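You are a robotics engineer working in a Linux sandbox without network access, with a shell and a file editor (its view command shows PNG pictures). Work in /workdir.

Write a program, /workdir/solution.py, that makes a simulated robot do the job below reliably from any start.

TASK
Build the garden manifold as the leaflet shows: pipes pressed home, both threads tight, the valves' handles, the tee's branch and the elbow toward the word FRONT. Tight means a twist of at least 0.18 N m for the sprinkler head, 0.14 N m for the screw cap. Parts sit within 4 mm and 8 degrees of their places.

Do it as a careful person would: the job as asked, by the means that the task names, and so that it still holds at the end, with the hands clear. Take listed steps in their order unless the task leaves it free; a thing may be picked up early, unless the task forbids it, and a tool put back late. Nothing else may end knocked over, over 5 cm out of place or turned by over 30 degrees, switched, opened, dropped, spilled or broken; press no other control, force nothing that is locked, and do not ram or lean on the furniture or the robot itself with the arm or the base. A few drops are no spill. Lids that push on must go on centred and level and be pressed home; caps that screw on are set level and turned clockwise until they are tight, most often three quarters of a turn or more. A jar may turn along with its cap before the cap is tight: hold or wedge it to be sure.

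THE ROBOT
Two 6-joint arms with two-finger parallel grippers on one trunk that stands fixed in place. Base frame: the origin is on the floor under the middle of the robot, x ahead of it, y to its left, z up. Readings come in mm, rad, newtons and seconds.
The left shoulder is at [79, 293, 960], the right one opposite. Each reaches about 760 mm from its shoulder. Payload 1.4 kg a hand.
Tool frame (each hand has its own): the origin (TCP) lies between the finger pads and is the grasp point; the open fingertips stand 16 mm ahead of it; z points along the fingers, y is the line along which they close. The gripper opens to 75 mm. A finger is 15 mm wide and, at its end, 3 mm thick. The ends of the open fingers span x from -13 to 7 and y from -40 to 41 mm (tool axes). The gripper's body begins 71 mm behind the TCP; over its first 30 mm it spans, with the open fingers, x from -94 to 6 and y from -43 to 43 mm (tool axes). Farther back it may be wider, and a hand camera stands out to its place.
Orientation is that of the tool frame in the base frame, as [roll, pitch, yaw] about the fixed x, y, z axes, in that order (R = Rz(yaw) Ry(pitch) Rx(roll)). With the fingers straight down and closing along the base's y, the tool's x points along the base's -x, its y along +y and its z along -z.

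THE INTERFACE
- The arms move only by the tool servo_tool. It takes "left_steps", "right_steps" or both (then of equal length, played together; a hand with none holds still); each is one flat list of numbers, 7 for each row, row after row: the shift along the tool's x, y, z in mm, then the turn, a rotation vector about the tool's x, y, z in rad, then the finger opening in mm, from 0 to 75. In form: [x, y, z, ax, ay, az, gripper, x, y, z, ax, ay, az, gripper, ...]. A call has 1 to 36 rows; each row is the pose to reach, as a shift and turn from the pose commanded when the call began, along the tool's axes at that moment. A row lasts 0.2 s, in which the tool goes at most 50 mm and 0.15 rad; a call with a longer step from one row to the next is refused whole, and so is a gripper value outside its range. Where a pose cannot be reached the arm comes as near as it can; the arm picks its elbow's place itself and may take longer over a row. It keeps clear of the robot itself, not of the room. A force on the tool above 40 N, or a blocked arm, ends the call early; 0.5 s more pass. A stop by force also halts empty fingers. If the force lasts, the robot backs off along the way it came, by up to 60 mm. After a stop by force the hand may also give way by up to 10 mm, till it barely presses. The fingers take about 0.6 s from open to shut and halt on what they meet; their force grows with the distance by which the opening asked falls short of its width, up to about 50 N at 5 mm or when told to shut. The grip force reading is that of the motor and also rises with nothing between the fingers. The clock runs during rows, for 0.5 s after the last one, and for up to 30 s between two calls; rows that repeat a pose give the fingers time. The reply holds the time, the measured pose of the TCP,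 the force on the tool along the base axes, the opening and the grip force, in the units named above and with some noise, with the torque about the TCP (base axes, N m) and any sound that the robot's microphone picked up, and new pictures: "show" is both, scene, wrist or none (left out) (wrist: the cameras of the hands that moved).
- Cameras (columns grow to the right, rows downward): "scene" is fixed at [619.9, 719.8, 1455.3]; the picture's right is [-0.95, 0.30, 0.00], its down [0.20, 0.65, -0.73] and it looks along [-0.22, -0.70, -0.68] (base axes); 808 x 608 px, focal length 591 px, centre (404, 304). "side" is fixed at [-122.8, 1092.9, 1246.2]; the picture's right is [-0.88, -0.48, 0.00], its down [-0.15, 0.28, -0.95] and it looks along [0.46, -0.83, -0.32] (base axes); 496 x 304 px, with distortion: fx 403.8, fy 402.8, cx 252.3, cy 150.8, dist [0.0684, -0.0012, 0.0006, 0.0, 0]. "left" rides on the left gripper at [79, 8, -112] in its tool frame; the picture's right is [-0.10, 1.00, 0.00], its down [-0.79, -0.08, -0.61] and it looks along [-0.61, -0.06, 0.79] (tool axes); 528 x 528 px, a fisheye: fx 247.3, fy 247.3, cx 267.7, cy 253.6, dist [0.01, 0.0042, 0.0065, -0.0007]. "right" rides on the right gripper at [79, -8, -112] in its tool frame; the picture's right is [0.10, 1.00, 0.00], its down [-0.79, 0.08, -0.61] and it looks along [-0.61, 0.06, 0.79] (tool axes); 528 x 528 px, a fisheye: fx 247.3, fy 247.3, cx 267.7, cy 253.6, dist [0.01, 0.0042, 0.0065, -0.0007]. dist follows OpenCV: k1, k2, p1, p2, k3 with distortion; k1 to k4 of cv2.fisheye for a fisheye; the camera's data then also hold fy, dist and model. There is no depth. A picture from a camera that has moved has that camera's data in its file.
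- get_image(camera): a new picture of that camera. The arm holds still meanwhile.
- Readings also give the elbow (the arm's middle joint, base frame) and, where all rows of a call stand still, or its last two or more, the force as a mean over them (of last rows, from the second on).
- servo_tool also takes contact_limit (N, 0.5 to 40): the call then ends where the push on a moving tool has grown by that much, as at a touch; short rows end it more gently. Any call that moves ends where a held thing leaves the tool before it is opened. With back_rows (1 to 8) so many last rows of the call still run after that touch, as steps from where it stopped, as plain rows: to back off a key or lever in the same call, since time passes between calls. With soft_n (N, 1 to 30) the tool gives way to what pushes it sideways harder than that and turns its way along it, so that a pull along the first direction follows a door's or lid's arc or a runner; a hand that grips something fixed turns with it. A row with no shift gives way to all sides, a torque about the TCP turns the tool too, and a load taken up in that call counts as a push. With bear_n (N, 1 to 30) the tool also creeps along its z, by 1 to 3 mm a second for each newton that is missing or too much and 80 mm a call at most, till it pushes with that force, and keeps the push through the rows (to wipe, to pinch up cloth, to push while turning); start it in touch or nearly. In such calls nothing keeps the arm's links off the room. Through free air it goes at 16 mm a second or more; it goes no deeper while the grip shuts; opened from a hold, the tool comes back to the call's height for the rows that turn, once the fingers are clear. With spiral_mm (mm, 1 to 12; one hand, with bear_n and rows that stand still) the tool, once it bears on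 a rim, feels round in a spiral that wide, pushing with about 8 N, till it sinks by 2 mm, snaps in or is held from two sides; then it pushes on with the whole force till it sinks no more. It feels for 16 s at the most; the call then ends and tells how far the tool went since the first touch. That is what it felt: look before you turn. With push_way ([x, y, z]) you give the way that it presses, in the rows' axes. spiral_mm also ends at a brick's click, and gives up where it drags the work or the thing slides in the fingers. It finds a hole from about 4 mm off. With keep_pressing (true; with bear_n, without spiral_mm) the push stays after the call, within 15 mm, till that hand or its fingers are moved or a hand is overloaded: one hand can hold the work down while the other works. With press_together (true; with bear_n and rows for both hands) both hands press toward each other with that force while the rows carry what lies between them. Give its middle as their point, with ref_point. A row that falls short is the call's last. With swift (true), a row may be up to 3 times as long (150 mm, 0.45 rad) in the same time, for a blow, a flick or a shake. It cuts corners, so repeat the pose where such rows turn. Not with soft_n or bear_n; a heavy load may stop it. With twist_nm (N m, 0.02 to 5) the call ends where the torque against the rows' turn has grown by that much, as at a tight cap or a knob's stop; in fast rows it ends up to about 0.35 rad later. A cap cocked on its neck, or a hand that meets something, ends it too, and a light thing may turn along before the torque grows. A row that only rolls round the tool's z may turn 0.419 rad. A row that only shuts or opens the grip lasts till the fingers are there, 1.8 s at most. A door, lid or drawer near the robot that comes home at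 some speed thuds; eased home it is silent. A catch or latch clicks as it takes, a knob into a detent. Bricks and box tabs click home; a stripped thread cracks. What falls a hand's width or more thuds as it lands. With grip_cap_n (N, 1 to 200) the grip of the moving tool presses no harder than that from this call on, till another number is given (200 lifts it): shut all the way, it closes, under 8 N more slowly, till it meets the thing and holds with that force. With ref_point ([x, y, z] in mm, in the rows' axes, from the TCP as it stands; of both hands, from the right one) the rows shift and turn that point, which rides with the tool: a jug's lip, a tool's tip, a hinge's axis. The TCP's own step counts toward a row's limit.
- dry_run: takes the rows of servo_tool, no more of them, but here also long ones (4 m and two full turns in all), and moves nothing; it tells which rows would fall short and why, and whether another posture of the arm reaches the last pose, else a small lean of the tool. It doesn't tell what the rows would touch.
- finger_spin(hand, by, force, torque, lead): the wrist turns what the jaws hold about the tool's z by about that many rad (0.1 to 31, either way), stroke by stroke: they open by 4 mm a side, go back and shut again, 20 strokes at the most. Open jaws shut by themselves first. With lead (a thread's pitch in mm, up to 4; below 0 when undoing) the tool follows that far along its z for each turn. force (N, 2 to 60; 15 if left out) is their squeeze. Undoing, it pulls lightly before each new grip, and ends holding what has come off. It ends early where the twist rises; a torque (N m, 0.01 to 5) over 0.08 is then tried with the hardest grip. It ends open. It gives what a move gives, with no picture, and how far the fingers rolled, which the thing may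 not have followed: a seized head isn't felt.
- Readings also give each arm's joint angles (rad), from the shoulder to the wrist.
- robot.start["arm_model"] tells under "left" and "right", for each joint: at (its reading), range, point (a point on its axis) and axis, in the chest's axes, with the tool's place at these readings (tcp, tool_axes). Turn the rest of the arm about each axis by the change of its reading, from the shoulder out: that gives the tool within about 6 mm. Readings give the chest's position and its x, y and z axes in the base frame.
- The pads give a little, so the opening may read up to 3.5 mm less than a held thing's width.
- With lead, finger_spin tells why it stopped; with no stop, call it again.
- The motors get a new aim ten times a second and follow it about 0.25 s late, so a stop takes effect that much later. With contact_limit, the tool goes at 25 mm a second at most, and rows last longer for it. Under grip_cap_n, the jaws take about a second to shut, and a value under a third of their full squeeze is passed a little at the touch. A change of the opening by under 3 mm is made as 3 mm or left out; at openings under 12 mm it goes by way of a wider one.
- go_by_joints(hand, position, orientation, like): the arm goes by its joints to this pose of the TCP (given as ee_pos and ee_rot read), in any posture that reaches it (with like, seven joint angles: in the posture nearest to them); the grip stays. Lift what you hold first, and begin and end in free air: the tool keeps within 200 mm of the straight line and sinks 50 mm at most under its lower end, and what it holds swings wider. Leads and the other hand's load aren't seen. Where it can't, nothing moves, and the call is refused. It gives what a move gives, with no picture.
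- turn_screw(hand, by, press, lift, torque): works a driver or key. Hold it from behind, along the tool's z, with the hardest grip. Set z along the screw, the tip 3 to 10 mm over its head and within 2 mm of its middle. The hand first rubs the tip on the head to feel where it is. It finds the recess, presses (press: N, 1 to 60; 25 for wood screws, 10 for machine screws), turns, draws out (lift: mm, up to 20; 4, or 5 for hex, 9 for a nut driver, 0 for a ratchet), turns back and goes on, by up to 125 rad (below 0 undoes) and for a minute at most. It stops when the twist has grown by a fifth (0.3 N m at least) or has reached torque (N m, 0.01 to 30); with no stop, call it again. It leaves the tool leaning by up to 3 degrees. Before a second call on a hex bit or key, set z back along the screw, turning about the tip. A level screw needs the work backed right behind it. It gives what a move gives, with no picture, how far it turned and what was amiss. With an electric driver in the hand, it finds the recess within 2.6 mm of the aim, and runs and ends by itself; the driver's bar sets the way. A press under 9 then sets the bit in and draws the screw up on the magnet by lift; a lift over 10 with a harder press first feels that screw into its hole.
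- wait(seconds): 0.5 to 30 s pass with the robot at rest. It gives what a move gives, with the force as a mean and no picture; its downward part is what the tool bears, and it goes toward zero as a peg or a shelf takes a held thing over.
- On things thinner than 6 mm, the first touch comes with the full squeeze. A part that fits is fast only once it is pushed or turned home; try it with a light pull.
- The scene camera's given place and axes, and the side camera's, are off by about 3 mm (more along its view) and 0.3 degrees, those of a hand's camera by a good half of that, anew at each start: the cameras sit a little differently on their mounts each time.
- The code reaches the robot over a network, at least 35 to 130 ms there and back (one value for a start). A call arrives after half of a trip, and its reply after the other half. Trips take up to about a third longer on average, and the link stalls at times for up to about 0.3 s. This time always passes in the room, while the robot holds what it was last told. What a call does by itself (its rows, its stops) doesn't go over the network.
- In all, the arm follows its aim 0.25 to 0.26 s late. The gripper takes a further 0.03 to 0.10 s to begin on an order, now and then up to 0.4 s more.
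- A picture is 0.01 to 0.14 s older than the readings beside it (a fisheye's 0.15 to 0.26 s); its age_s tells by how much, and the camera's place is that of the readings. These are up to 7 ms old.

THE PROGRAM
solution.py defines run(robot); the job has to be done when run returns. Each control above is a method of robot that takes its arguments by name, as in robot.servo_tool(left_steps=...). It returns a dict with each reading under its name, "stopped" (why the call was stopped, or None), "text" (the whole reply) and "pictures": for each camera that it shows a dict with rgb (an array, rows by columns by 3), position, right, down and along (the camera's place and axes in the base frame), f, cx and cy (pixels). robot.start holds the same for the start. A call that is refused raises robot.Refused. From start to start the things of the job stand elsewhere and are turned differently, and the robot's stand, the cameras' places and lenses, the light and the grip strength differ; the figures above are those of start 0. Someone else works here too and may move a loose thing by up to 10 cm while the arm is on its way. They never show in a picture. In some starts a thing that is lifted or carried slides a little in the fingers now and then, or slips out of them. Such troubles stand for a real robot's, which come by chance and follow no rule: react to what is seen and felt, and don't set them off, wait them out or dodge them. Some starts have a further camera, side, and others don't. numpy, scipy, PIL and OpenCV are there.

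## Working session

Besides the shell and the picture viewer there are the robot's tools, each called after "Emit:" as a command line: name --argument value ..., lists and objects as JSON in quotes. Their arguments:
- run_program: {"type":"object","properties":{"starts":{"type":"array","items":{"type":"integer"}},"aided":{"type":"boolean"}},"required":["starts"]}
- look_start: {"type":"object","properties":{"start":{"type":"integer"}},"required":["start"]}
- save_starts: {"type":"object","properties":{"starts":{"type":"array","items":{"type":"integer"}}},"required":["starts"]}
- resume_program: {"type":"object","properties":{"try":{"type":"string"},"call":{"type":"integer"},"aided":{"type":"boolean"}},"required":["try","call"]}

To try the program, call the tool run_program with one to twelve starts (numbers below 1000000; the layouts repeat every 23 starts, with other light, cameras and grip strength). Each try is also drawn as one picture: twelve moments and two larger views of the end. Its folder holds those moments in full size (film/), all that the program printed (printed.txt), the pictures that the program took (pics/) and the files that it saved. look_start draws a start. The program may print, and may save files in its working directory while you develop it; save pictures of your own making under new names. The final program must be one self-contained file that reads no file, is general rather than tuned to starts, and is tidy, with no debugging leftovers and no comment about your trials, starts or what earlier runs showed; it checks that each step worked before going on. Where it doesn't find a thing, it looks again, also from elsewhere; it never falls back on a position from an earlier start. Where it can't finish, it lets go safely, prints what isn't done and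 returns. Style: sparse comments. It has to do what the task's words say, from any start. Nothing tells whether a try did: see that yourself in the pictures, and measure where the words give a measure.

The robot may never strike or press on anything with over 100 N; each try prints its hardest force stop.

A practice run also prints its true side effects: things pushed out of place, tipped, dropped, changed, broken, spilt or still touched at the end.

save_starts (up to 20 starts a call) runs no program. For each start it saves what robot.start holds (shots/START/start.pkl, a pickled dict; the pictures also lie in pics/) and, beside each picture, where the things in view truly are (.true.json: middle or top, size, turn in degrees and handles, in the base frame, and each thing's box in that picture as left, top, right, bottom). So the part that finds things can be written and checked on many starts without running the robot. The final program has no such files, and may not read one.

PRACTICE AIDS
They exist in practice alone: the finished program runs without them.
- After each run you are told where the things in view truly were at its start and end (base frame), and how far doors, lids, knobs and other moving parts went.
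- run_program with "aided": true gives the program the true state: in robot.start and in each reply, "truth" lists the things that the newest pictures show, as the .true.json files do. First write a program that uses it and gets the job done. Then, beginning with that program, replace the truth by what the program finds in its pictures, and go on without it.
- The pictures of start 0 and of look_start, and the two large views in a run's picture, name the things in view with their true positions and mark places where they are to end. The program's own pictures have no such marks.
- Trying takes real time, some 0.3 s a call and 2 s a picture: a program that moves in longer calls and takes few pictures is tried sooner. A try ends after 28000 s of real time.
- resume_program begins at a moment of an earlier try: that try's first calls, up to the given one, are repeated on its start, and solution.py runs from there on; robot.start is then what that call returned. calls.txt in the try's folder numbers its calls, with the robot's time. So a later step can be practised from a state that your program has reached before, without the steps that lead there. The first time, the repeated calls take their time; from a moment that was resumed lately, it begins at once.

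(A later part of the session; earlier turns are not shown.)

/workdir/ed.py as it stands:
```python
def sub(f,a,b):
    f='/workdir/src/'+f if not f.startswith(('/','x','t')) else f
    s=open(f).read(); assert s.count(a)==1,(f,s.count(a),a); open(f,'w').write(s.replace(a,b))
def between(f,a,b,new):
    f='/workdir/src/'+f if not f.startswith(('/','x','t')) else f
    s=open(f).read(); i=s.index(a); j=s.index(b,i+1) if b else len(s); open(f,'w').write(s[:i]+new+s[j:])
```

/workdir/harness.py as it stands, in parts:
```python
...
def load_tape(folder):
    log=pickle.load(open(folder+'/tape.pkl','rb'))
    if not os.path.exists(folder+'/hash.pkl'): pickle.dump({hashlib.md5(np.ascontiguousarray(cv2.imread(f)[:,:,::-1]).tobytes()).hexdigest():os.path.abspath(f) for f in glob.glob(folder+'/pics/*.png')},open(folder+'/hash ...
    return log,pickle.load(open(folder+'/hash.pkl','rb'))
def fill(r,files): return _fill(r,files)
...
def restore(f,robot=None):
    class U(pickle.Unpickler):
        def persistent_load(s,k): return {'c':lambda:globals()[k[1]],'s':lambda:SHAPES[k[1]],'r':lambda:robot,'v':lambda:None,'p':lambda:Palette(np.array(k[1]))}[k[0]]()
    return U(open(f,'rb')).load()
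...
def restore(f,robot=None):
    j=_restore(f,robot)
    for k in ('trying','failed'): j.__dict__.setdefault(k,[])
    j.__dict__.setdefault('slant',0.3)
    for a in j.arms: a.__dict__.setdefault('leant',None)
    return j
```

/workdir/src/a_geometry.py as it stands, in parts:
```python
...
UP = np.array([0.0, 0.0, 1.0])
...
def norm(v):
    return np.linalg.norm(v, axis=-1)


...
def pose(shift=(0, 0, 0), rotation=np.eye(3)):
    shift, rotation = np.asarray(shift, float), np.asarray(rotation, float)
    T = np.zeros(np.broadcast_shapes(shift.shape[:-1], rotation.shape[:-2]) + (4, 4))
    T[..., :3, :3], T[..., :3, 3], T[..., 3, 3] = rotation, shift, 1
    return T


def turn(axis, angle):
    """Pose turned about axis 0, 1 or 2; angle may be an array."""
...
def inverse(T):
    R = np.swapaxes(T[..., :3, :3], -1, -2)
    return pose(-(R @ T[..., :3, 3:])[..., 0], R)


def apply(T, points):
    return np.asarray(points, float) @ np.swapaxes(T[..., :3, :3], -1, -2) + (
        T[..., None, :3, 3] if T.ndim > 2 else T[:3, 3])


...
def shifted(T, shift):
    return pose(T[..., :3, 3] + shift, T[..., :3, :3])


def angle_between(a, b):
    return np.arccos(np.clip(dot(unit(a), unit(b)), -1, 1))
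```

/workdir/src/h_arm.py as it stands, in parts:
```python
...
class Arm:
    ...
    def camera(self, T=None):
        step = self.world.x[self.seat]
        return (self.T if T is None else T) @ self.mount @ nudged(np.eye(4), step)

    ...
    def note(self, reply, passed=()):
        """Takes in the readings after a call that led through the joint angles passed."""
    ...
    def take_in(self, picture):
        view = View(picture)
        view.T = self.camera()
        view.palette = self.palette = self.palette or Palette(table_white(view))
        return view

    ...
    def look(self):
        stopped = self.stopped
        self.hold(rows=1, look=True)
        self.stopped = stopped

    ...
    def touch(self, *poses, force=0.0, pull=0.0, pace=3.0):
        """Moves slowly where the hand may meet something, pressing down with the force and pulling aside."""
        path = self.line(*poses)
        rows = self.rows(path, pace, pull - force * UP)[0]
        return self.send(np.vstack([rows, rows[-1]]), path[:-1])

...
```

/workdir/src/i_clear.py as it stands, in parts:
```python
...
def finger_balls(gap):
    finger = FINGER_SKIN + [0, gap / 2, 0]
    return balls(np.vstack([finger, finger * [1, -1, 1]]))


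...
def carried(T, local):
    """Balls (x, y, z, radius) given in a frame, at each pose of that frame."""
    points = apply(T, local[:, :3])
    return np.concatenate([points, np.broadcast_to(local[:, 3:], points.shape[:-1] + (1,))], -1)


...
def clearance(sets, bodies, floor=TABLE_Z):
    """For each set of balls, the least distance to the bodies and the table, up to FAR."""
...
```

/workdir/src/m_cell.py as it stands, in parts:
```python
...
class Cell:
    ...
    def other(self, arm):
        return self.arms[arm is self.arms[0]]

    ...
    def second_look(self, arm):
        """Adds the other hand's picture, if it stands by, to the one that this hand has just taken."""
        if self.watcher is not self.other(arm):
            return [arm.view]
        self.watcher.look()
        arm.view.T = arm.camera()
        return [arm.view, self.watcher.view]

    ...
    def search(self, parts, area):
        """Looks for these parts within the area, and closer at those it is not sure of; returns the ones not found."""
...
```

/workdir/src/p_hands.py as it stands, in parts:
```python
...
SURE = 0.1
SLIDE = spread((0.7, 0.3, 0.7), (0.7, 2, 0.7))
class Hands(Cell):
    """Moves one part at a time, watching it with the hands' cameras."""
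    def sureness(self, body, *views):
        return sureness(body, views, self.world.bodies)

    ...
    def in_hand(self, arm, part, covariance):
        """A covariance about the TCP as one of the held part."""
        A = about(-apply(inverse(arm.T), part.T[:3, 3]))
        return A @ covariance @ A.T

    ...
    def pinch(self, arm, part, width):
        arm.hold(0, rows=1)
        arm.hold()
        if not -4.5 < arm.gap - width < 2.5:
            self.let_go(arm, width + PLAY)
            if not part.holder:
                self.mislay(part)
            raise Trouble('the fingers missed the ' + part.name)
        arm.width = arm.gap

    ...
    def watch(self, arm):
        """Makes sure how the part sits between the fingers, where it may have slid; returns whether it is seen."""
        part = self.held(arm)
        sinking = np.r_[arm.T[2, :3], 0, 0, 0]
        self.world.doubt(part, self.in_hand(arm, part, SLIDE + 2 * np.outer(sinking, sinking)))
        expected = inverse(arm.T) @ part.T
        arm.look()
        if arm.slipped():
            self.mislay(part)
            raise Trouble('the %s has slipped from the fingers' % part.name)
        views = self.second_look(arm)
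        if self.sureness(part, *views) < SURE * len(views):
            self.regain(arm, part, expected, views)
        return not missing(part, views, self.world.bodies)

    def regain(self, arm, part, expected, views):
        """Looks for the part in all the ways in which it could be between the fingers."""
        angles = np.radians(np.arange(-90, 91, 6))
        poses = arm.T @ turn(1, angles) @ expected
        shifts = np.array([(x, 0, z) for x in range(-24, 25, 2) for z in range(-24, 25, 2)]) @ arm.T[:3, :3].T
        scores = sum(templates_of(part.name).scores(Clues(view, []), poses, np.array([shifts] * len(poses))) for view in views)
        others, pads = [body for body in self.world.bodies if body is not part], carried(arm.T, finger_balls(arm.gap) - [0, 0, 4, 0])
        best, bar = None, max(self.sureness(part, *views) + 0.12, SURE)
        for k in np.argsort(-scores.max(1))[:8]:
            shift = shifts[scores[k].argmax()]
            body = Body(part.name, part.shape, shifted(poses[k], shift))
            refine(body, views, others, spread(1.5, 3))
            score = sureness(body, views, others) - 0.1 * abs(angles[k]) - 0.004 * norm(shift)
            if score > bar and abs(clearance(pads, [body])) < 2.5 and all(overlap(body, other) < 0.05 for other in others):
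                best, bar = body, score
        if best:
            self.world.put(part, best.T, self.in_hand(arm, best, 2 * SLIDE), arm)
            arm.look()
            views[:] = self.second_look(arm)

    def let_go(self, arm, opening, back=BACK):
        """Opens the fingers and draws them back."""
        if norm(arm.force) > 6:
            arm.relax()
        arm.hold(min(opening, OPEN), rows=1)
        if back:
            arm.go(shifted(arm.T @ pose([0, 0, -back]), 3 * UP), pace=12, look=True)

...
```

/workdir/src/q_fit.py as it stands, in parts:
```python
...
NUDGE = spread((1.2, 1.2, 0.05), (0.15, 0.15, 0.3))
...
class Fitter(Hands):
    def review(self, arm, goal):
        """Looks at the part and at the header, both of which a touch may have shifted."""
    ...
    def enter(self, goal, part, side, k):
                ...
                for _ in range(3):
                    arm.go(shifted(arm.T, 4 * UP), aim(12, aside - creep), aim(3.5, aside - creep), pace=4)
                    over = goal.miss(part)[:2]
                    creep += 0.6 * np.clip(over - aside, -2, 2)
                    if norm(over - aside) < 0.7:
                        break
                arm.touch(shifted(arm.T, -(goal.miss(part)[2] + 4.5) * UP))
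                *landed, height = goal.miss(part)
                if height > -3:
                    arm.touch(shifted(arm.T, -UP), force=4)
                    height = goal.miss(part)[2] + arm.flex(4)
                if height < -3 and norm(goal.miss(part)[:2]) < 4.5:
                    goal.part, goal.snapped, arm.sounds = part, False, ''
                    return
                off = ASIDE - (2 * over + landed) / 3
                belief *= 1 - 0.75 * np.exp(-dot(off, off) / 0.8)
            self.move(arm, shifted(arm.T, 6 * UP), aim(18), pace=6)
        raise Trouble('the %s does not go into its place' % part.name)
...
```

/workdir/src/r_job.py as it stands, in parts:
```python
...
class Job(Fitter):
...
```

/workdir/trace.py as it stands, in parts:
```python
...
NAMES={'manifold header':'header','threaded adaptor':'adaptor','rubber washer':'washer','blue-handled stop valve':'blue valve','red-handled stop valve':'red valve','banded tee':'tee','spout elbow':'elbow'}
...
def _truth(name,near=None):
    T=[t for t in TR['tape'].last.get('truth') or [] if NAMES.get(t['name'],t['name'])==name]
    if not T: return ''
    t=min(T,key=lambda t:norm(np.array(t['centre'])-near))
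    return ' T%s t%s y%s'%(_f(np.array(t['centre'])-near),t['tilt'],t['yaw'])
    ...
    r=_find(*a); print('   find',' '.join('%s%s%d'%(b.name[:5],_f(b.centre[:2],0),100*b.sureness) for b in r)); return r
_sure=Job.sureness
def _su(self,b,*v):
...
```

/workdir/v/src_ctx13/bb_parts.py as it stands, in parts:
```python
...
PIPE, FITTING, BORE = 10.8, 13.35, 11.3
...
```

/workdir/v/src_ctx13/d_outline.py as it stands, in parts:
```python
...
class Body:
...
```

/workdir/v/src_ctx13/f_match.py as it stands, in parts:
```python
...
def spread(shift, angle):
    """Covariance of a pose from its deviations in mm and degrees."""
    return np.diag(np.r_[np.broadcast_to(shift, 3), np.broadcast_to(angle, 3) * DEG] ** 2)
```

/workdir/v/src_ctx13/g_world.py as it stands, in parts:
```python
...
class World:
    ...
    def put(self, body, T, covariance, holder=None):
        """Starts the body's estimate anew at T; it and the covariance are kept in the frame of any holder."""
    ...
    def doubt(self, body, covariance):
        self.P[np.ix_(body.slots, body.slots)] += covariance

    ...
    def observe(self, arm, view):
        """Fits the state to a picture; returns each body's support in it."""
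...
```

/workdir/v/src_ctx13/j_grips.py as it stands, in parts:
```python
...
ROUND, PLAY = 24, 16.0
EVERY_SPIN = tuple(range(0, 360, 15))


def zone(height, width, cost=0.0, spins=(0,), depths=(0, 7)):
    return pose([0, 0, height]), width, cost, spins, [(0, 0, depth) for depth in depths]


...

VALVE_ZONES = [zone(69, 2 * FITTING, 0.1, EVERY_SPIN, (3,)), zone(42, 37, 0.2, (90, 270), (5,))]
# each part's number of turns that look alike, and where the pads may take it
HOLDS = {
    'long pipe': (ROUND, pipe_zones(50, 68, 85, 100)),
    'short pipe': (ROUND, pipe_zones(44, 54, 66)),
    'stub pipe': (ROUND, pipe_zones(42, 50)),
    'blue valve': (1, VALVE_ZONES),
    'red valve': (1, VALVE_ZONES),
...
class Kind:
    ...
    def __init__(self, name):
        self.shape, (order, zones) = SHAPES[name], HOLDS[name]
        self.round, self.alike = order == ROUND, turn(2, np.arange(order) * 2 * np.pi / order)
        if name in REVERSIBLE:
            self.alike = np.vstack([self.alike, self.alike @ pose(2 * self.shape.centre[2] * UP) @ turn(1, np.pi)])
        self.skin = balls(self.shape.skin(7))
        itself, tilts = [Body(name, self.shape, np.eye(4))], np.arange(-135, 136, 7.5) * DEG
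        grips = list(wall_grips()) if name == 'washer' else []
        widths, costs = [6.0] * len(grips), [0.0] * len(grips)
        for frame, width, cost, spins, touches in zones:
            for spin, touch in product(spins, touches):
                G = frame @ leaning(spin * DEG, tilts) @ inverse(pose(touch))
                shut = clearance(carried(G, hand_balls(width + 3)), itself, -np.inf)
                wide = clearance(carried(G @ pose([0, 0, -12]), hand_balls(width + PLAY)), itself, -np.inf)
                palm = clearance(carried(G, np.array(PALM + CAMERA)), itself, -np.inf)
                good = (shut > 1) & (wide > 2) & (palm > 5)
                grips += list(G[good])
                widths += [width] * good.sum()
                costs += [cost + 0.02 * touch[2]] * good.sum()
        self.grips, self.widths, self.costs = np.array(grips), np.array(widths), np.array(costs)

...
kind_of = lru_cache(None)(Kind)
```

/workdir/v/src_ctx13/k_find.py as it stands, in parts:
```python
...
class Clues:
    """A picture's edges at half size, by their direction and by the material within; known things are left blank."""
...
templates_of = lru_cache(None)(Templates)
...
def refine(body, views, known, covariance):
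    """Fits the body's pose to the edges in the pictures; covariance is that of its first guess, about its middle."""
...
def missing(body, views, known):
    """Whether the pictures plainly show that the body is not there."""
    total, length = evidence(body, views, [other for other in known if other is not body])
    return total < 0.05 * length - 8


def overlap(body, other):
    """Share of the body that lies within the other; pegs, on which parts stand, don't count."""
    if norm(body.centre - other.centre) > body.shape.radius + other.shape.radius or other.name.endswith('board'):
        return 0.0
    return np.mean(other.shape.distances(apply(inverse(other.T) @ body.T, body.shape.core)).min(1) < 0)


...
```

View /workdir/v/a.png

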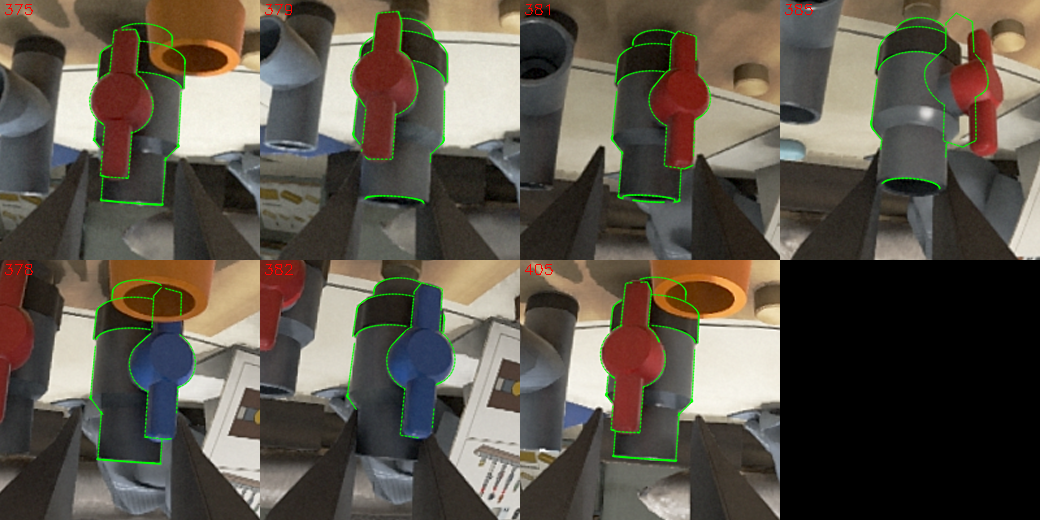

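```bash
cd /workdir && cat > q.py <<'EOF'
import re,glob,collections,numpy as np
G=collections.defaultdict(list)
for d in sorted(glob.glob('runs/02[89]_*')):
    name=None
    for l in open(d+'/out.txt'):
        m=re.search(r'>(?:grab|tighten) #\d+ t=\d+ (?:worth \S+ steps \d+ )?(.*?) [LR] at.*grip\(\S+ \S+ (\S+)\)',l)
        if m: name=m[1]; k=0
        if 'reach_for' in l and 'hold' in l: name='adaptor hold'
        m=re.match(r'\s+\d+[lr] pinch\S+ g([\d.]+)',l)
        if m:
            k+=1
            if k%2==0: G[name].append(float(m[1]))
for n,g in G.items(): print(n,sorted(collections.Counter(np.round(np.array(g)*2)/2).items()).__repr__().replace('np.float64','').replace('(','').replace(')','').replace(', ',' '))
EOF
python q.py; sed -n 45,90p src/k_find.py; sed -n '/^def refine/,/^def evidence/p' src/k_find.py
```

```text
screw cap [30.5 29 31.0 141]
long pipe [20.5 15 21.0 17]
short pipe [20.5 11 21.0 25]
adaptor [25.0 1 25.5 1 26.0 5 30.0 5 30.5 9]
blue valve [26.0 14 36.0 3]
red valve [23.5 1 24.0 1 24.5 1 25.5 1 26.0 9 26.5 1 35.5 6 36.0 13]
tee [25.5 1 26.0 15]
washer [27.0 1 27.5 1 28.0 3 29.0 32 29.5 7 30.0 17 30.5 5]
sprinkler head [30.5 18 31.0 115]
adaptor hold [25.5 2 26.0 6]
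stub pipe [0.0 1 20.5 12 21.0 23]
hose tail [25.5 2 26.0 10]
elbow [26.0 19]
stop end [25.5 2 26.0 8]
        return self.made[material]


class Templates:
    """A thing's outline from all sides, as points, normals, materials and length."""
    COUNT, POINTS = 240, 56

    def __init__(self, name):
        self.shape, self.made = SHAPES[name], {}
        self.materials = sorted(set(self.shape.material) - {HOLE, UNKNOWN})
        k = np.arange(self.COUNT) + 0.5
        self.sides = turn(2, 2.39996 * k) @ turn(1, np.arccos(1 - 2 * k / self.COUNT))
        self.view = View(dict(right=(1, 0, 0), down=(0, -1, 0), along=-UP, position=220 * UP, f=300, cx=150, cy=150,
                              rgb=np.zeros((300, 300, 3))))

    def make(self, side):
        if side not in self.made:
            body = Body('', self.shape, inverse(self.sides[side]) @ pose(-self.shape.centre))
            outline = Outline(self.view, [body], [body], 2.0)
            outline.keep(outline.inner < HOLE)
            run = np.cumsum(outline.length)
            k = np.searchsorted(run, (np.arange(self.POINTS) + 0.5) / self.POINTS * run[-1])
            self.made[side] = np.c_[outline.local[k], outline.normals[k] @ [[1, 0, 0], [0, -1, 0]] @ body.T[:3, :3],
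                                    np.searchsorted(self.materials, outline.inner[k]), np.full(len(k), run[-1])]
        return self.made[side]

    def scores(self, clues, poses, shifts):
        """How well each pose, moved by each of its shifts, matches the picture's edges."""
        view, maps = clues.view, np.stack([clues.maps(m) for m in self.materials])
        eyes = apply(inverse(poses), view.eye[None])[:, 0] - self.shape.centre
        rows = np.array([self.make(side) for side in (eyes @ self.sides[:, :3, 2].T).argmax(1)])
        points = apply(poses, rows[..., :3])
        pixels = view.project(points)
        slopes = np.stack([view.project(points + axis) - pixels for axis in np.eye(3)], -1)
        normals = (slopes @ (rows[..., 3:6] @ np.swapaxes(poses[:, :3, :3], 1, 2))[..., None])[..., 0]
        way = np.round(np.arctan2(normals[..., 1], normals[..., 0]) * WAYS / (2 * np.pi)).astype(int) % WAYS
        index = (rows[..., 6].astype(int) * WAYS + way)[..., None].astype(np.int32)
        for axis, size in ((1, maps.shape[2]), (0, maps.shape[3])):
            place = np.float32(slopes[:, :, axis] / 2) @ np.float32(np.swapaxes(shifts, 1, 2))
            index = index * size + np.clip(place + np.float32(pixels[..., axis, None] / 2 + 0.5), 0, size - 1).astype(np.int32)
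        return maps.ravel()[index].mean(1) * np.sqrt(rows[:, :1, 7])


templates_of = lru_cache(None)(Templates)


def refine(body, views, known, covariance):
    """Fits the body's pose to the edges in the pictures; covariance is that of its first guess, about its middle."""
    frame = pose(body.centre) @ pose(rotation=body.T[:3, :3])
    local, step, A = inverse(frame) @ body.T, np.zeros(6), about(body.centre)
    for sigma in (3.0, 1.8, 1.1):
        outlines = [(view, Outline(view, [body], [body] + known + view.hands)) for view in views]
        matches = [Matches(view, outline, np.ceil(2 * sigma)) for view, outline in outlines if len(outline.owner)]
        for _ in range(3):
            H = np.linalg.inv(covariance)
            g = -H @ step
            for match in matches:
                pixels, rows = twist_rows(match.view, match.outline)
                way, trust = match.residuals(pixels, sigma)
                J, weights = rows @ A, trust * match.outline.length / 3 / sigma ** 2
                H, g = H + J.T @ (J * weights[:, None]), g + J.T @ (weights * way)
            step = step + np.linalg.solve(H, g)
            body.T = nudged(frame, step) @ local


def evidence(body, views, known):
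```

```bash
cd /workdir && cat > e.py <<'EOF'
from ed import *
sub('p_hands.py','if not -4.5 < arm.gap - width < 2.5:','if not -2.1 < arm.gap - width < 2.5:')
sub('j_grips.py','[6.0] * len(grips)','[4.3] * len(grips)')
sub('j_grips.py',"zone(69, 2 * FITTING, 0.1, EVERY_SPIN, (3,))","zone(69.5, 2 * FITTING, 0.1, EVERY_SPIN, (3, 7))")
sub('j_grips.py','''                good = (shut > 1) & (wide > 2) & (palm > 5)
                grips += list(G[good])
                widths += [width] * good.sum()
                costs += [cost + 0.02 * touch[2]] * good.sum()
''','''                # a finger that is a little off must not shut on a wider stretch of the part
                astray = clearance(carried(G[:, None] @ STRAYS, finger_balls(width)), itself, -np.inf).min(1)
                good = (shut > 1) & (wide > 2) & (palm > 5) & (astray > -2.5)
                grips += list(G[good])
                widths += [width] * good.sum()
                costs += list(cost + 0.02 * touch[2] - 0.5 * np.minimum(astray[good] + 0.3, 0))
''')
sub('j_grips.py','''EVERY_SPIN = tuple(range(0, 360, 15))
''','''EVERY_SPIN = tuple(range(0, 360, 15))
STRAYS = pose(np.array([(x, 0, z) for x in (-2.0, 2.0) for z in (-2.0, 2.5)]))
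''')
EOF
python e.py; ./go.sh; cat > q.py <<'EOF'
from dv2 import *
import time
for n in HOLDS:
    t=time.time(); k=kind_of(n); out=[]
    z=np.round(apply(k.grips,[0,0,0])[:,2]); tilt=np.degrees(np.arccos(-k.grips[:,2,2]))*np.sign(-k.grips[:,2,0]+1e-6)
    for w in sorted(set(k.widths)):
        m=k.widths==w; out.append('w%.0f n%d '%(w,m.sum())+' '.join('%d:%.1f'%(round(a),k.costs[m&(abs(tilt-a)<1)].min()) for a in sorted(set(tilt[m].round(1))) if a>=0 and round(a)%15==0))
    print(n,'%.1fs'%(time.time()-t),' | '.join(out))
EOF
python q.py; head -12 dv2.py
```

```text
long pipe 0.2s w22 n288 0:0.3 15:0.3 30:0.2 45:0.2 60:0.2 75:0.2 90:0.2 105:0.2 120:0.2 135:0.2
short pipe 0.1s w22 n222 0:0.2 15:0.2 30:0.2 45:0.2 60:0.2 75:0.2 90:0.2 105:0.2 120:0.2 135:0.2
stub pipe 0.1s w22 n148 0:0.2 15:0.2 30:0.2 45:0.2 60:0.2 75:0.2 90:0.2 105:0.2 120:0.2 135:0.2
blue valve 2.2s w27 n712 0:0.2 15:0.2 30:0.5 45:0.5 60:0.2 75:0.2 90:0.2 105:0.2 120:0.2 | w37 n58 0:0.3 15:0.3 30:0.3 45:0.3 60:0.3 75:0.3 90:0.3 105:0.3 120:0.3 135:0.4
red valve 1.9s w27 n712 0:0.2 15:0.2 30:0.5 45:0.5 60:0.2 75:0.2 90:0.2 105:0.2 120:0.2 | w37 n58 0:0.3 15:0.3 30:0.3 45:0.3 60:0.3 75:0.3 90:0.3 105:0.3 120:0.3 135:0.4
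tee 0.7s w27 n634 0:0.0 15:0.0 30:0.0 45:0.0 60:0.0 75:0.0 90:0.0 105:0.0 120:0.0 135:0.0
elbow 0.2s w27 n206 0:0.0 15:0.0 30:0.0 45:0.0 60:0.0 75:0.0 90:0.0 105:0.0 120:0.0 135:0.0
adaptor 0.3s w19 n36 0:1.0 15:1.4 75:1.6 90:1.0 | w27 n56 120:1.3 135:0.7 | w31 n74 0:0.0 15:0.0 30:0.0 45:0.0 60:0.0 75:0.0 90:0.0 105:0.0 120:0.0 135:0.0
hose tail 0.1s w27 n74 0:0.0 15:0.0 30:0.0 45:0.0 60:0.0 75:0.0 90:0.0 105:0.0 120:0.0 135:0.0
sprinkler head 0.1s w32 n148 0:0.1 15:0.1 30:0.1 45:0.1 60:0.1 75:0.1 90:0.1 105:0.1 120:0.1 135:0.1
screw cap 0.0s w31 n74 0:0.1 15:0.1 30:0.1 45:0.1 60:0.1 75:0.1 90:0.1 105:0.1 120:0.1 135:0.1
stop end 0.0s w27 n74 0:0.0 15:0.0 30:0.0 45:0.0 60:0.0 75:0.0 90:0.0 105:0.0 120:0.0 135:0.0
washer 0.0s w4 n18 0:0.0 15:0.0 30:0.0 45:0.0 60:0.0
from dev import *
NAMES={'manifold header':'header','threaded adaptor':'adaptor','rubber washer':'washer','blue-handled stop valve':'blue valve','red-handled stop valve':'red valve','banded tee':'tee','spout elbow':'elbow'}
def merge_truth(truths):
    T=[]
    for tr in truths:
        for t in tr:
            if not any(u['name']==NAMES.get(t['name'],t['name']) and norm(np.array(u['centre'])-t['centre'])<10 for u in T): T.append({**t,'name':NAMES.get(t['name'],t['name'])})
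    return [t for t in T if t['name'] in SHAPES]
def truth_pose(t):
    R=turn(2,t['yaw']*DEG); shape=SHAPES[t['name']]
    if 60<t['tilt']<120: R=R@turn(1,t['tilt']*DEG)
    if t['tilt']>170: R=R@turn(0,np.pi)
```

```bash
cd /workdir && cat > e.py <<'EOF'
from ed import *
sub('j_grips.py',"zone(69.5, 2 * FITTING","zone(70.5, 2 * FITTING")
sub('j_grips.py'," & (palm > 5) & (astray > -2.5)"," & (palm > 5)")
sub('j_grips.py',"- 0.5 * np.minimum(astray[good] + 0.3, 0))","- 0.4 * np.clip(astray[good] + 0.3, -2.5, 0))")
EOF
python e.py; ./go.sh; python q.py | grep -E "valve|adap|elbow"; cat > t51.py <<'EOF'
# t51.py glob: replays the first looks over each mouth and tries regain in shadow
from t32 import *
import re
Job.sureness=Hands.sureness
def step(c,log,files,n,doubt=None):
    name,args,r=log[n][:3]; arm=next(a for a in c.arms if a.hand+'_steps' in args); r=fill(r,files)
    arm.note(r)
    if r.get('pictures'): arm.view=arm.take_in(r['pictures'][arm.hand]); c.world.observe(arm,arm.view)
    return arm
for d in sorted(glob.glob('runs/'+sys.argv[1])):
    try: log,files=load_tape(d)
    except Exception: continue
    txt=open(d+'/out.txt').read(); k=0
    for m in re.finditer(r'>enter #(\d+)',txt):
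        n0=int(m[1]); m2=re.search(r' (\d+)[lr] watch<review.*\n\s+(\d+)[lr] second_look',txt[m.end():m.end()+2500])
        if not m2 or not os.path.exists('%s/s%d.pkl'%(d,n0)): continue
        c=restore('%s/s%d.pkl'%(d,n0)); p=next((p for p in c.parts if isinstance(p.holder,Arm)),None)
        if p is None or p.name=='washer': continue
        arm=p.holder; n1,n2=int(m2[1]),int(m2[2])
        for n in range(n0+1,n1): step(c,log,files,n)
        c.world.doubt(c.header,NUDGE); sinking=np.r_[arm.T[2,:3],0,0,0]; c.world.doubt(p,c.in_hand(arm,p,SLIDE+2*np.outer(sinking,sinking))); expected=inverse(arm.T)@p.T
        step(c,log,files,n1); o=step(c,log,files,n2); arm.view.T=arm.camera(); views=[arm.view,o.view]
        t=time.process_time(); now=c.sureness(p,*views); score,b=c.likeliest(arm,p,expected,views); k+=1
        far=b and norm(apply(b.T,p.shape.points)-apply(p.T,p.shape.points)).max()
        if b and (score>now and far>2.5):
            T=[np.array(t['centre']) for t in log[n2][2].get('truth') or [] if NAMES.get(t['name'],t['name'])==p.name]; T=min(T,key=lambda t:norm(t-p.centre)) if T else np.zeros(3)
            print(d[5:],n2,p.name,'now %.2f best %.2f far %.1f'%(now,score,far),'err now',(T-p.centre).round(1),'best',(T-b.centre).round(1),'lean %.1f'%np.degrees(angle_between(b.T[:3,2],p.T[:3,2])),'%.1fs'%(time.process_time()-t),flush=True)
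    print(d[5:],k,'tested',flush=True)
EOF
cat > e.py <<'EOF'
from ed import *
between('p_hands.py',"        views = self.second_look(arm)\n        if self.sureness(part, *views) < SURE * len",'    def let_go','''        views = self.second_look(arm)
        score, body = self.likeliest(arm, part, expected, views)
        if score > max(self.sureness(part, *views) + 0.08 / len(views) ** 2, SURE) and apart(body, part) > 3:
            self.world.put(part, body.T, self.in_hand(arm, body, 2 * SLIDE), arm)
            arm.look()
            views = self.second_look(arm)
        return not missing(part, views, self.world.bodies)

    def likeliest(self, arm, part, expected, views):
        """The best of all the ways in which the part could be between the fingers, with its score."""
        angles = np.radians(np.arange(-90, 91, 6))
        poses = arm.T @ turn(1, angles) @ expected
        shifts = np.array([(x, 0, z) for x in range(-24, 25, 2) for z in range(-24, 25, 2)]) @ arm.T[:3, :3].T
        scores = sum(templates_of(part.name).scores(Clues(view, []), poses, np.array([shifts] * len(poses))) for view in views)
        scores = scores * (1 - 0.3 * np.abs(angles)[:, None]) * (1 - 0.003 * norm(shifts))
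        others, pads = [body for body in self.world.bodies if body is not part], carried(arm.T, finger_balls(arm.gap) - [0, 0, 4, 0])
        options = [(-np.inf, part)]
        for k in np.argsort(-scores.max(1))[:4]:
            shift = shifts[scores[k].argmax()]
            body = Body(part.name, part.shape, shifted(poses[k], shift))
            refine(body, views, others, spread(1.5, 3))
            if abs(clearance(pads, [body])) < 2.5 and all(overlap(body, other) < 0.05 for other in others):
                options.append((sureness(body, views, others) - 0.1 * abs(angles[k]) - 0.003 * norm(shift), body))
        return max(options, key=lambda option: option[0])

''')
sub('k_find.py','def overlap(body','''def apart(body, other):
    """The greatest distance between the same points of two poses of one thing."""
    return norm(apply(body.T - other.T, body.shape.points)).max()


def overlap(body''')
EOF
python e.py; ./go.sh; grep -n -A3 "^def apply" src/a_geometry.py; (timeout 560 python t51.py '029_start1[01]*' > o1.txt 2>&1 &  timeout 560 python t51.py '02[89]_start[789]*' > o2.txt 2>&1; wait); cat o1.txt o2.txt
```

```text
blue valve 2.3s w27 n1028 0:0.2 15:0.2 30:0.2 45:0.2 60:0.2 75:0.2 90:0.2 105:0.2 120:0.2 | w37 n58 0:0.3 15:0.3 30:0.3 45:0.3 60:0.3 75:0.3 90:0.3 105:0.3 120:0.3 135:0.4
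red valve 1.8s w27 n1028 0:0.2 15:0.2 30:0.2 45:0.2 60:0.2 75:0.2 90:0.2 105:0.2 120:0.2 | w37 n58 0:0.3 15:0.3 30:0.3 45:0.3 60:0.3 75:0.3 90:0.3 105:0.3 120:0.3 135:0.4
elbow 0.2s w27 n206 0:0.0 15:0.0 30:0.0 45:0.0 60:0.0 75:0.0 90:0.0 105:0.0 120:0.0 135:0.0
adaptor 0.3s w19 n36 0:1.0 15:1.3 75:1.5 90:1.0 | w27 n56 120:1.2 135:0.7 | w31 n74 0:0.0 15:0.0 30:0.0 45:0.0 60:0.0 75:0.0 90:0.0 105:0.0 120:0.0 135:0.0
71:def apply(T, points):
72-    return np.asarray(points, float) @ np.swapaxes(T[..., :3, :3], -1, -2) + (
73-        T[..., None, :3, 3] if T.ndim > 2 else T[:3, 3])
74-
029_start100 925 hose tail now 0.23 best 0.39 far 5.7 err now [-519.  -199.7 -987.8] best [-524.2 -197.5 -987.6] lean 0.2 0.8s
029_start100 15 tested
029_start103 12 tested
029_start106 203 long pipe now 0.26 best 0.38 far 16.6 err now [ -1.1   0.7 -11.6] best [0.1 0.6 0.8] lean 7.8 0.6s
029_start106 368 long pipe now 0.21 best 0.33 far 23.2 err now [ -0.5   1.4 -15.5] best [-0.9  2.   1.3] lean 12.6 0.7s
029_start106 11 tested
029_start108 0 tested
029_start110 227 long pipe now 0.52 best 0.55 far 4.0 err now [-0.3 -1.8 -0.3] best [-0.8 -1.4 -3.1] lean 2.0 0.7s
029_start110 383 red valve now 0.33 best 0.45 far 5.9 err now [-5.8  1.4  1.7] best [-3.8  0.5 -0. ] lean 4.2 1.2s
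029_start110 852 stub pipe now 0.39 best 0.42 far 10.8 err now [-166.   343.1 -214.3] best [-168.9  345.7 -214.2] lean 12.2 0.7s
029_start110 16 tested
029_start112 15 tested
028_start72 5 tested
028_start74 231 short pipe now 0.33 best 0.41 far 8.1 err now [-0.1 -0.5  0.2] best [-2.4  1.6 -0.5] lean 6.8 0.7s
028_start74 16 tested
028_start77 389 red valve now 0.08 best 0.11 far 6.0 err now [-8.3  3.6  2.7] best [-6.6  2.8  2.2] lean 1.4 1.3s
028_start77 14 tested
028_start80 610 red valve now 0.00 best 0.24 far 13.7 err now [-10.6   8.3   3.8] best [-3.3  6.5  1.3] lean 5.0 1.0s
028_start80 10 tested
028_start83 9 tested
028_start85 1 tested
028_start89 17 tested
```

```bash
cd /workdir && cat > e.py <<'EOF'
from ed import *
sub('p_hands.py',"if score > max(self.sureness(part, *views) + 0.08 / len(views) ** 2, SURE) and apart(body, part) > 3:","if score > max(1.3 * self.sureness(part, *views) + 0.06 / len(views) ** 2, SURE) and apart(body, part) > 3:")
sub('q_fit.py','''                if height > -3:
''','''                if height > 4:
                    # it has met the mouth early, so it has slid down in the fingers
                    self.world.put(part, shifted(part.T, -height * UP), self.in_hand(arm, part, 4 * SLIDE), arm)
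                    break
                if height > -3:
''')
sub('/workdir/trace.py',"_sure=Job.sureness","""_lk=Job.likeliest
def _lk2(self,arm,part,e,views):
    s,b=_lk(self,arm,part,e,views); now=_sure(self,part,*views)
    if s>now and apart(b,part)>3: print('   likeliest %.2f vs %.2f (%d) apart %.0f'%(s,now,len(views),apart(b,part)),_truth(part.name,part.centre),'->',_truth(part.name,b.centre))
    return s,b
Job.likeliest=_lk2
_sure=Job.sureness""")
EOF
python e.py; ./go.sh; for s in 97 100 112; do echo "--- $s"; ./lg.sh 029_start$s 22 2000 'TROUBLE|==|searched|STOP|SKIP' | cut -c1-100 | uniq | sed 's/>install//' | awk '{k=$0; gsub(/[0-9]+/,"",k); if (k!=p) print; p=k}' | head -48; done
```

```text
--- 97
 #23 t=150 == screw cap
 #199 t=499 == long pipe
 #255 t=623 == short pipe
 #346 t=816 == adaptor
 #374 t=876 == blue valve
 #420 t=968 == red valve
 #462 t=1055 == tee
 #488 t=1110 == washer
searched 7s 524 missing [] washe(302 -144 722)
!!TROUBLE grab 550 the right arm has fallen short
searched 9s 577 missing [] washe(295 -148 722)
!!TROUBLE reach_for 620 the right arm has fallen short
630r pinch<grasp g29.8 F(-0 -1 2) Tz0.03 STOP stopped in row 1 (right hand): the held thing left the
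searched 7s 645 missing [] washe(301 -148 722)
!!TROUBLE install 716 the washer has not come along
!!SKIPPED washer 0 the washer has not come along
 #721 t=1972 == stub pipe
!!TROUBLE grab 731 the fingers missed the stub pipe
!!TROUBLE reach_for 737 the stub pipe is not where it was
 #765 t=2093 == stub pipe
searched 4s 769 missing [] stub (401 233 760); stub (357 289 760)
 #796 t=2165 == stub pipe
 #825 t=2226 == hose tail
 #854 t=2286 == elbow
 #914 t=2411 == stop end
 #951 t=2523 == red valve
!!TROUBLE press_home 1060 the red valve does not stay in its place
 #1065 t=2799 == elbow
 #1089 t=2878 == red valve
!!TROUBLE press_home 1146 the red valve does not stay in its place
 #1178 t=3068 == elbow
--- 100
 #23 t=150 == screw cap
!!TROUBLE reach_for 25 the screw cap is not where it was
searched 5s 31 missing [] screw(428 -393 730)
 #196 t=508 == long pipe
 #256 t=633 == short pipe
 #315 t=761 == adaptor
 #344 t=819 == blue valve
 #369 t=872 == red valve
 #395 t=926 == tee
 #422 t=979 == washer
searched 4s 442 missing [] washe(375 -201 739)(0.1 0.4 0.9)
searched 4s 462 missing [] washe(372 -208 735)
searched 4s 481 missing [] washe(372 -207 736)(0.1 0.4 0.9)
!!TROUBLE enter 496 the washer is not seen between the fingers
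searched 7s 520 missing ['washer'] 
!!TROUBLE seek 558 the washer was not found
searched 9s 567 missing [] washe(449 -17 739)
searched 29s 596 missing ['washer'] 
!!TROUBLE seek 623 the washer was not found
searched 18s 637 missing ['washer'] 
!!TROUBLE seek 667 the washer was not found
searched 22s 685 missing ['washer'] 
!!TROUBLE seek 710 the washer was not found
searched 9s 717 missing ['washer'] 
!!TROUBLE seek 750 the washer was not found
searched 21s 765 missing ['washer'] 
!!TROUBLE seek 794 the washer was not found
searched 9s 804 missing ['washer'] 
!!TROUBLE seek 829 the washer was not found
!!SKIPPED washer 0 the washer was not found
 #829 t=2927 == stub pipe
 #910 t=3108 == hose tail
 #1008 t=3286 == elbow
!!TROUBLE reach_for 1010 the elbow is not where it was
searched 5s 1014 missing [] elbow(461 -300 755)
 #1052 t=3390 == stop end
!!TROUBLE reach_for 1054 the stop end is not where it was
searched 3s 1058 missing [] stop (372 -335 743)
 #1096 t=3522 == red valve
 #1122 t=3614 == elbow
--- 112
 #23 t=147 == screw cap
 #187 t=478 == long pipe
 #254 t=620 == short pipe
 #321 t=769 == adaptor
 #346 t=824 == blue valve
 #376 t=886 == red valve
 #402 t=945 == tee
 #429 t=1002 == washer
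searched 2s 445 missing [] washe(375 -306 738)
!!TROUBLE enter 509 the washer is not seen between the fingers
searched 18s 545 missing ['washer'] 
searched 8s 559 missing [] washe(379 -303 738)(0.0 0.3 0.9)
searched 11s 578 missing [] washe(376 -301 737)(-0.0 0.3 0.9)
!!TROUBLE reach_for 583 the right hand has met something
!!TROUBLE reach_for 587 the washer is not where it was
searched 8s 594 missing [] washe(369 -305 740)(-0.1 0.4 0.9)
searched 3s 611 missing [] washe(368 -308 739)
!!TROUBLE install 637 the washer has not come along
!!SKIPPED washer 0 the washer has not come along
 #638 t=1874 == stub pipe
 #724 t=2119 == hose tail
 #769 t=2213 == elbow
 #803 t=2288 == stop end
```

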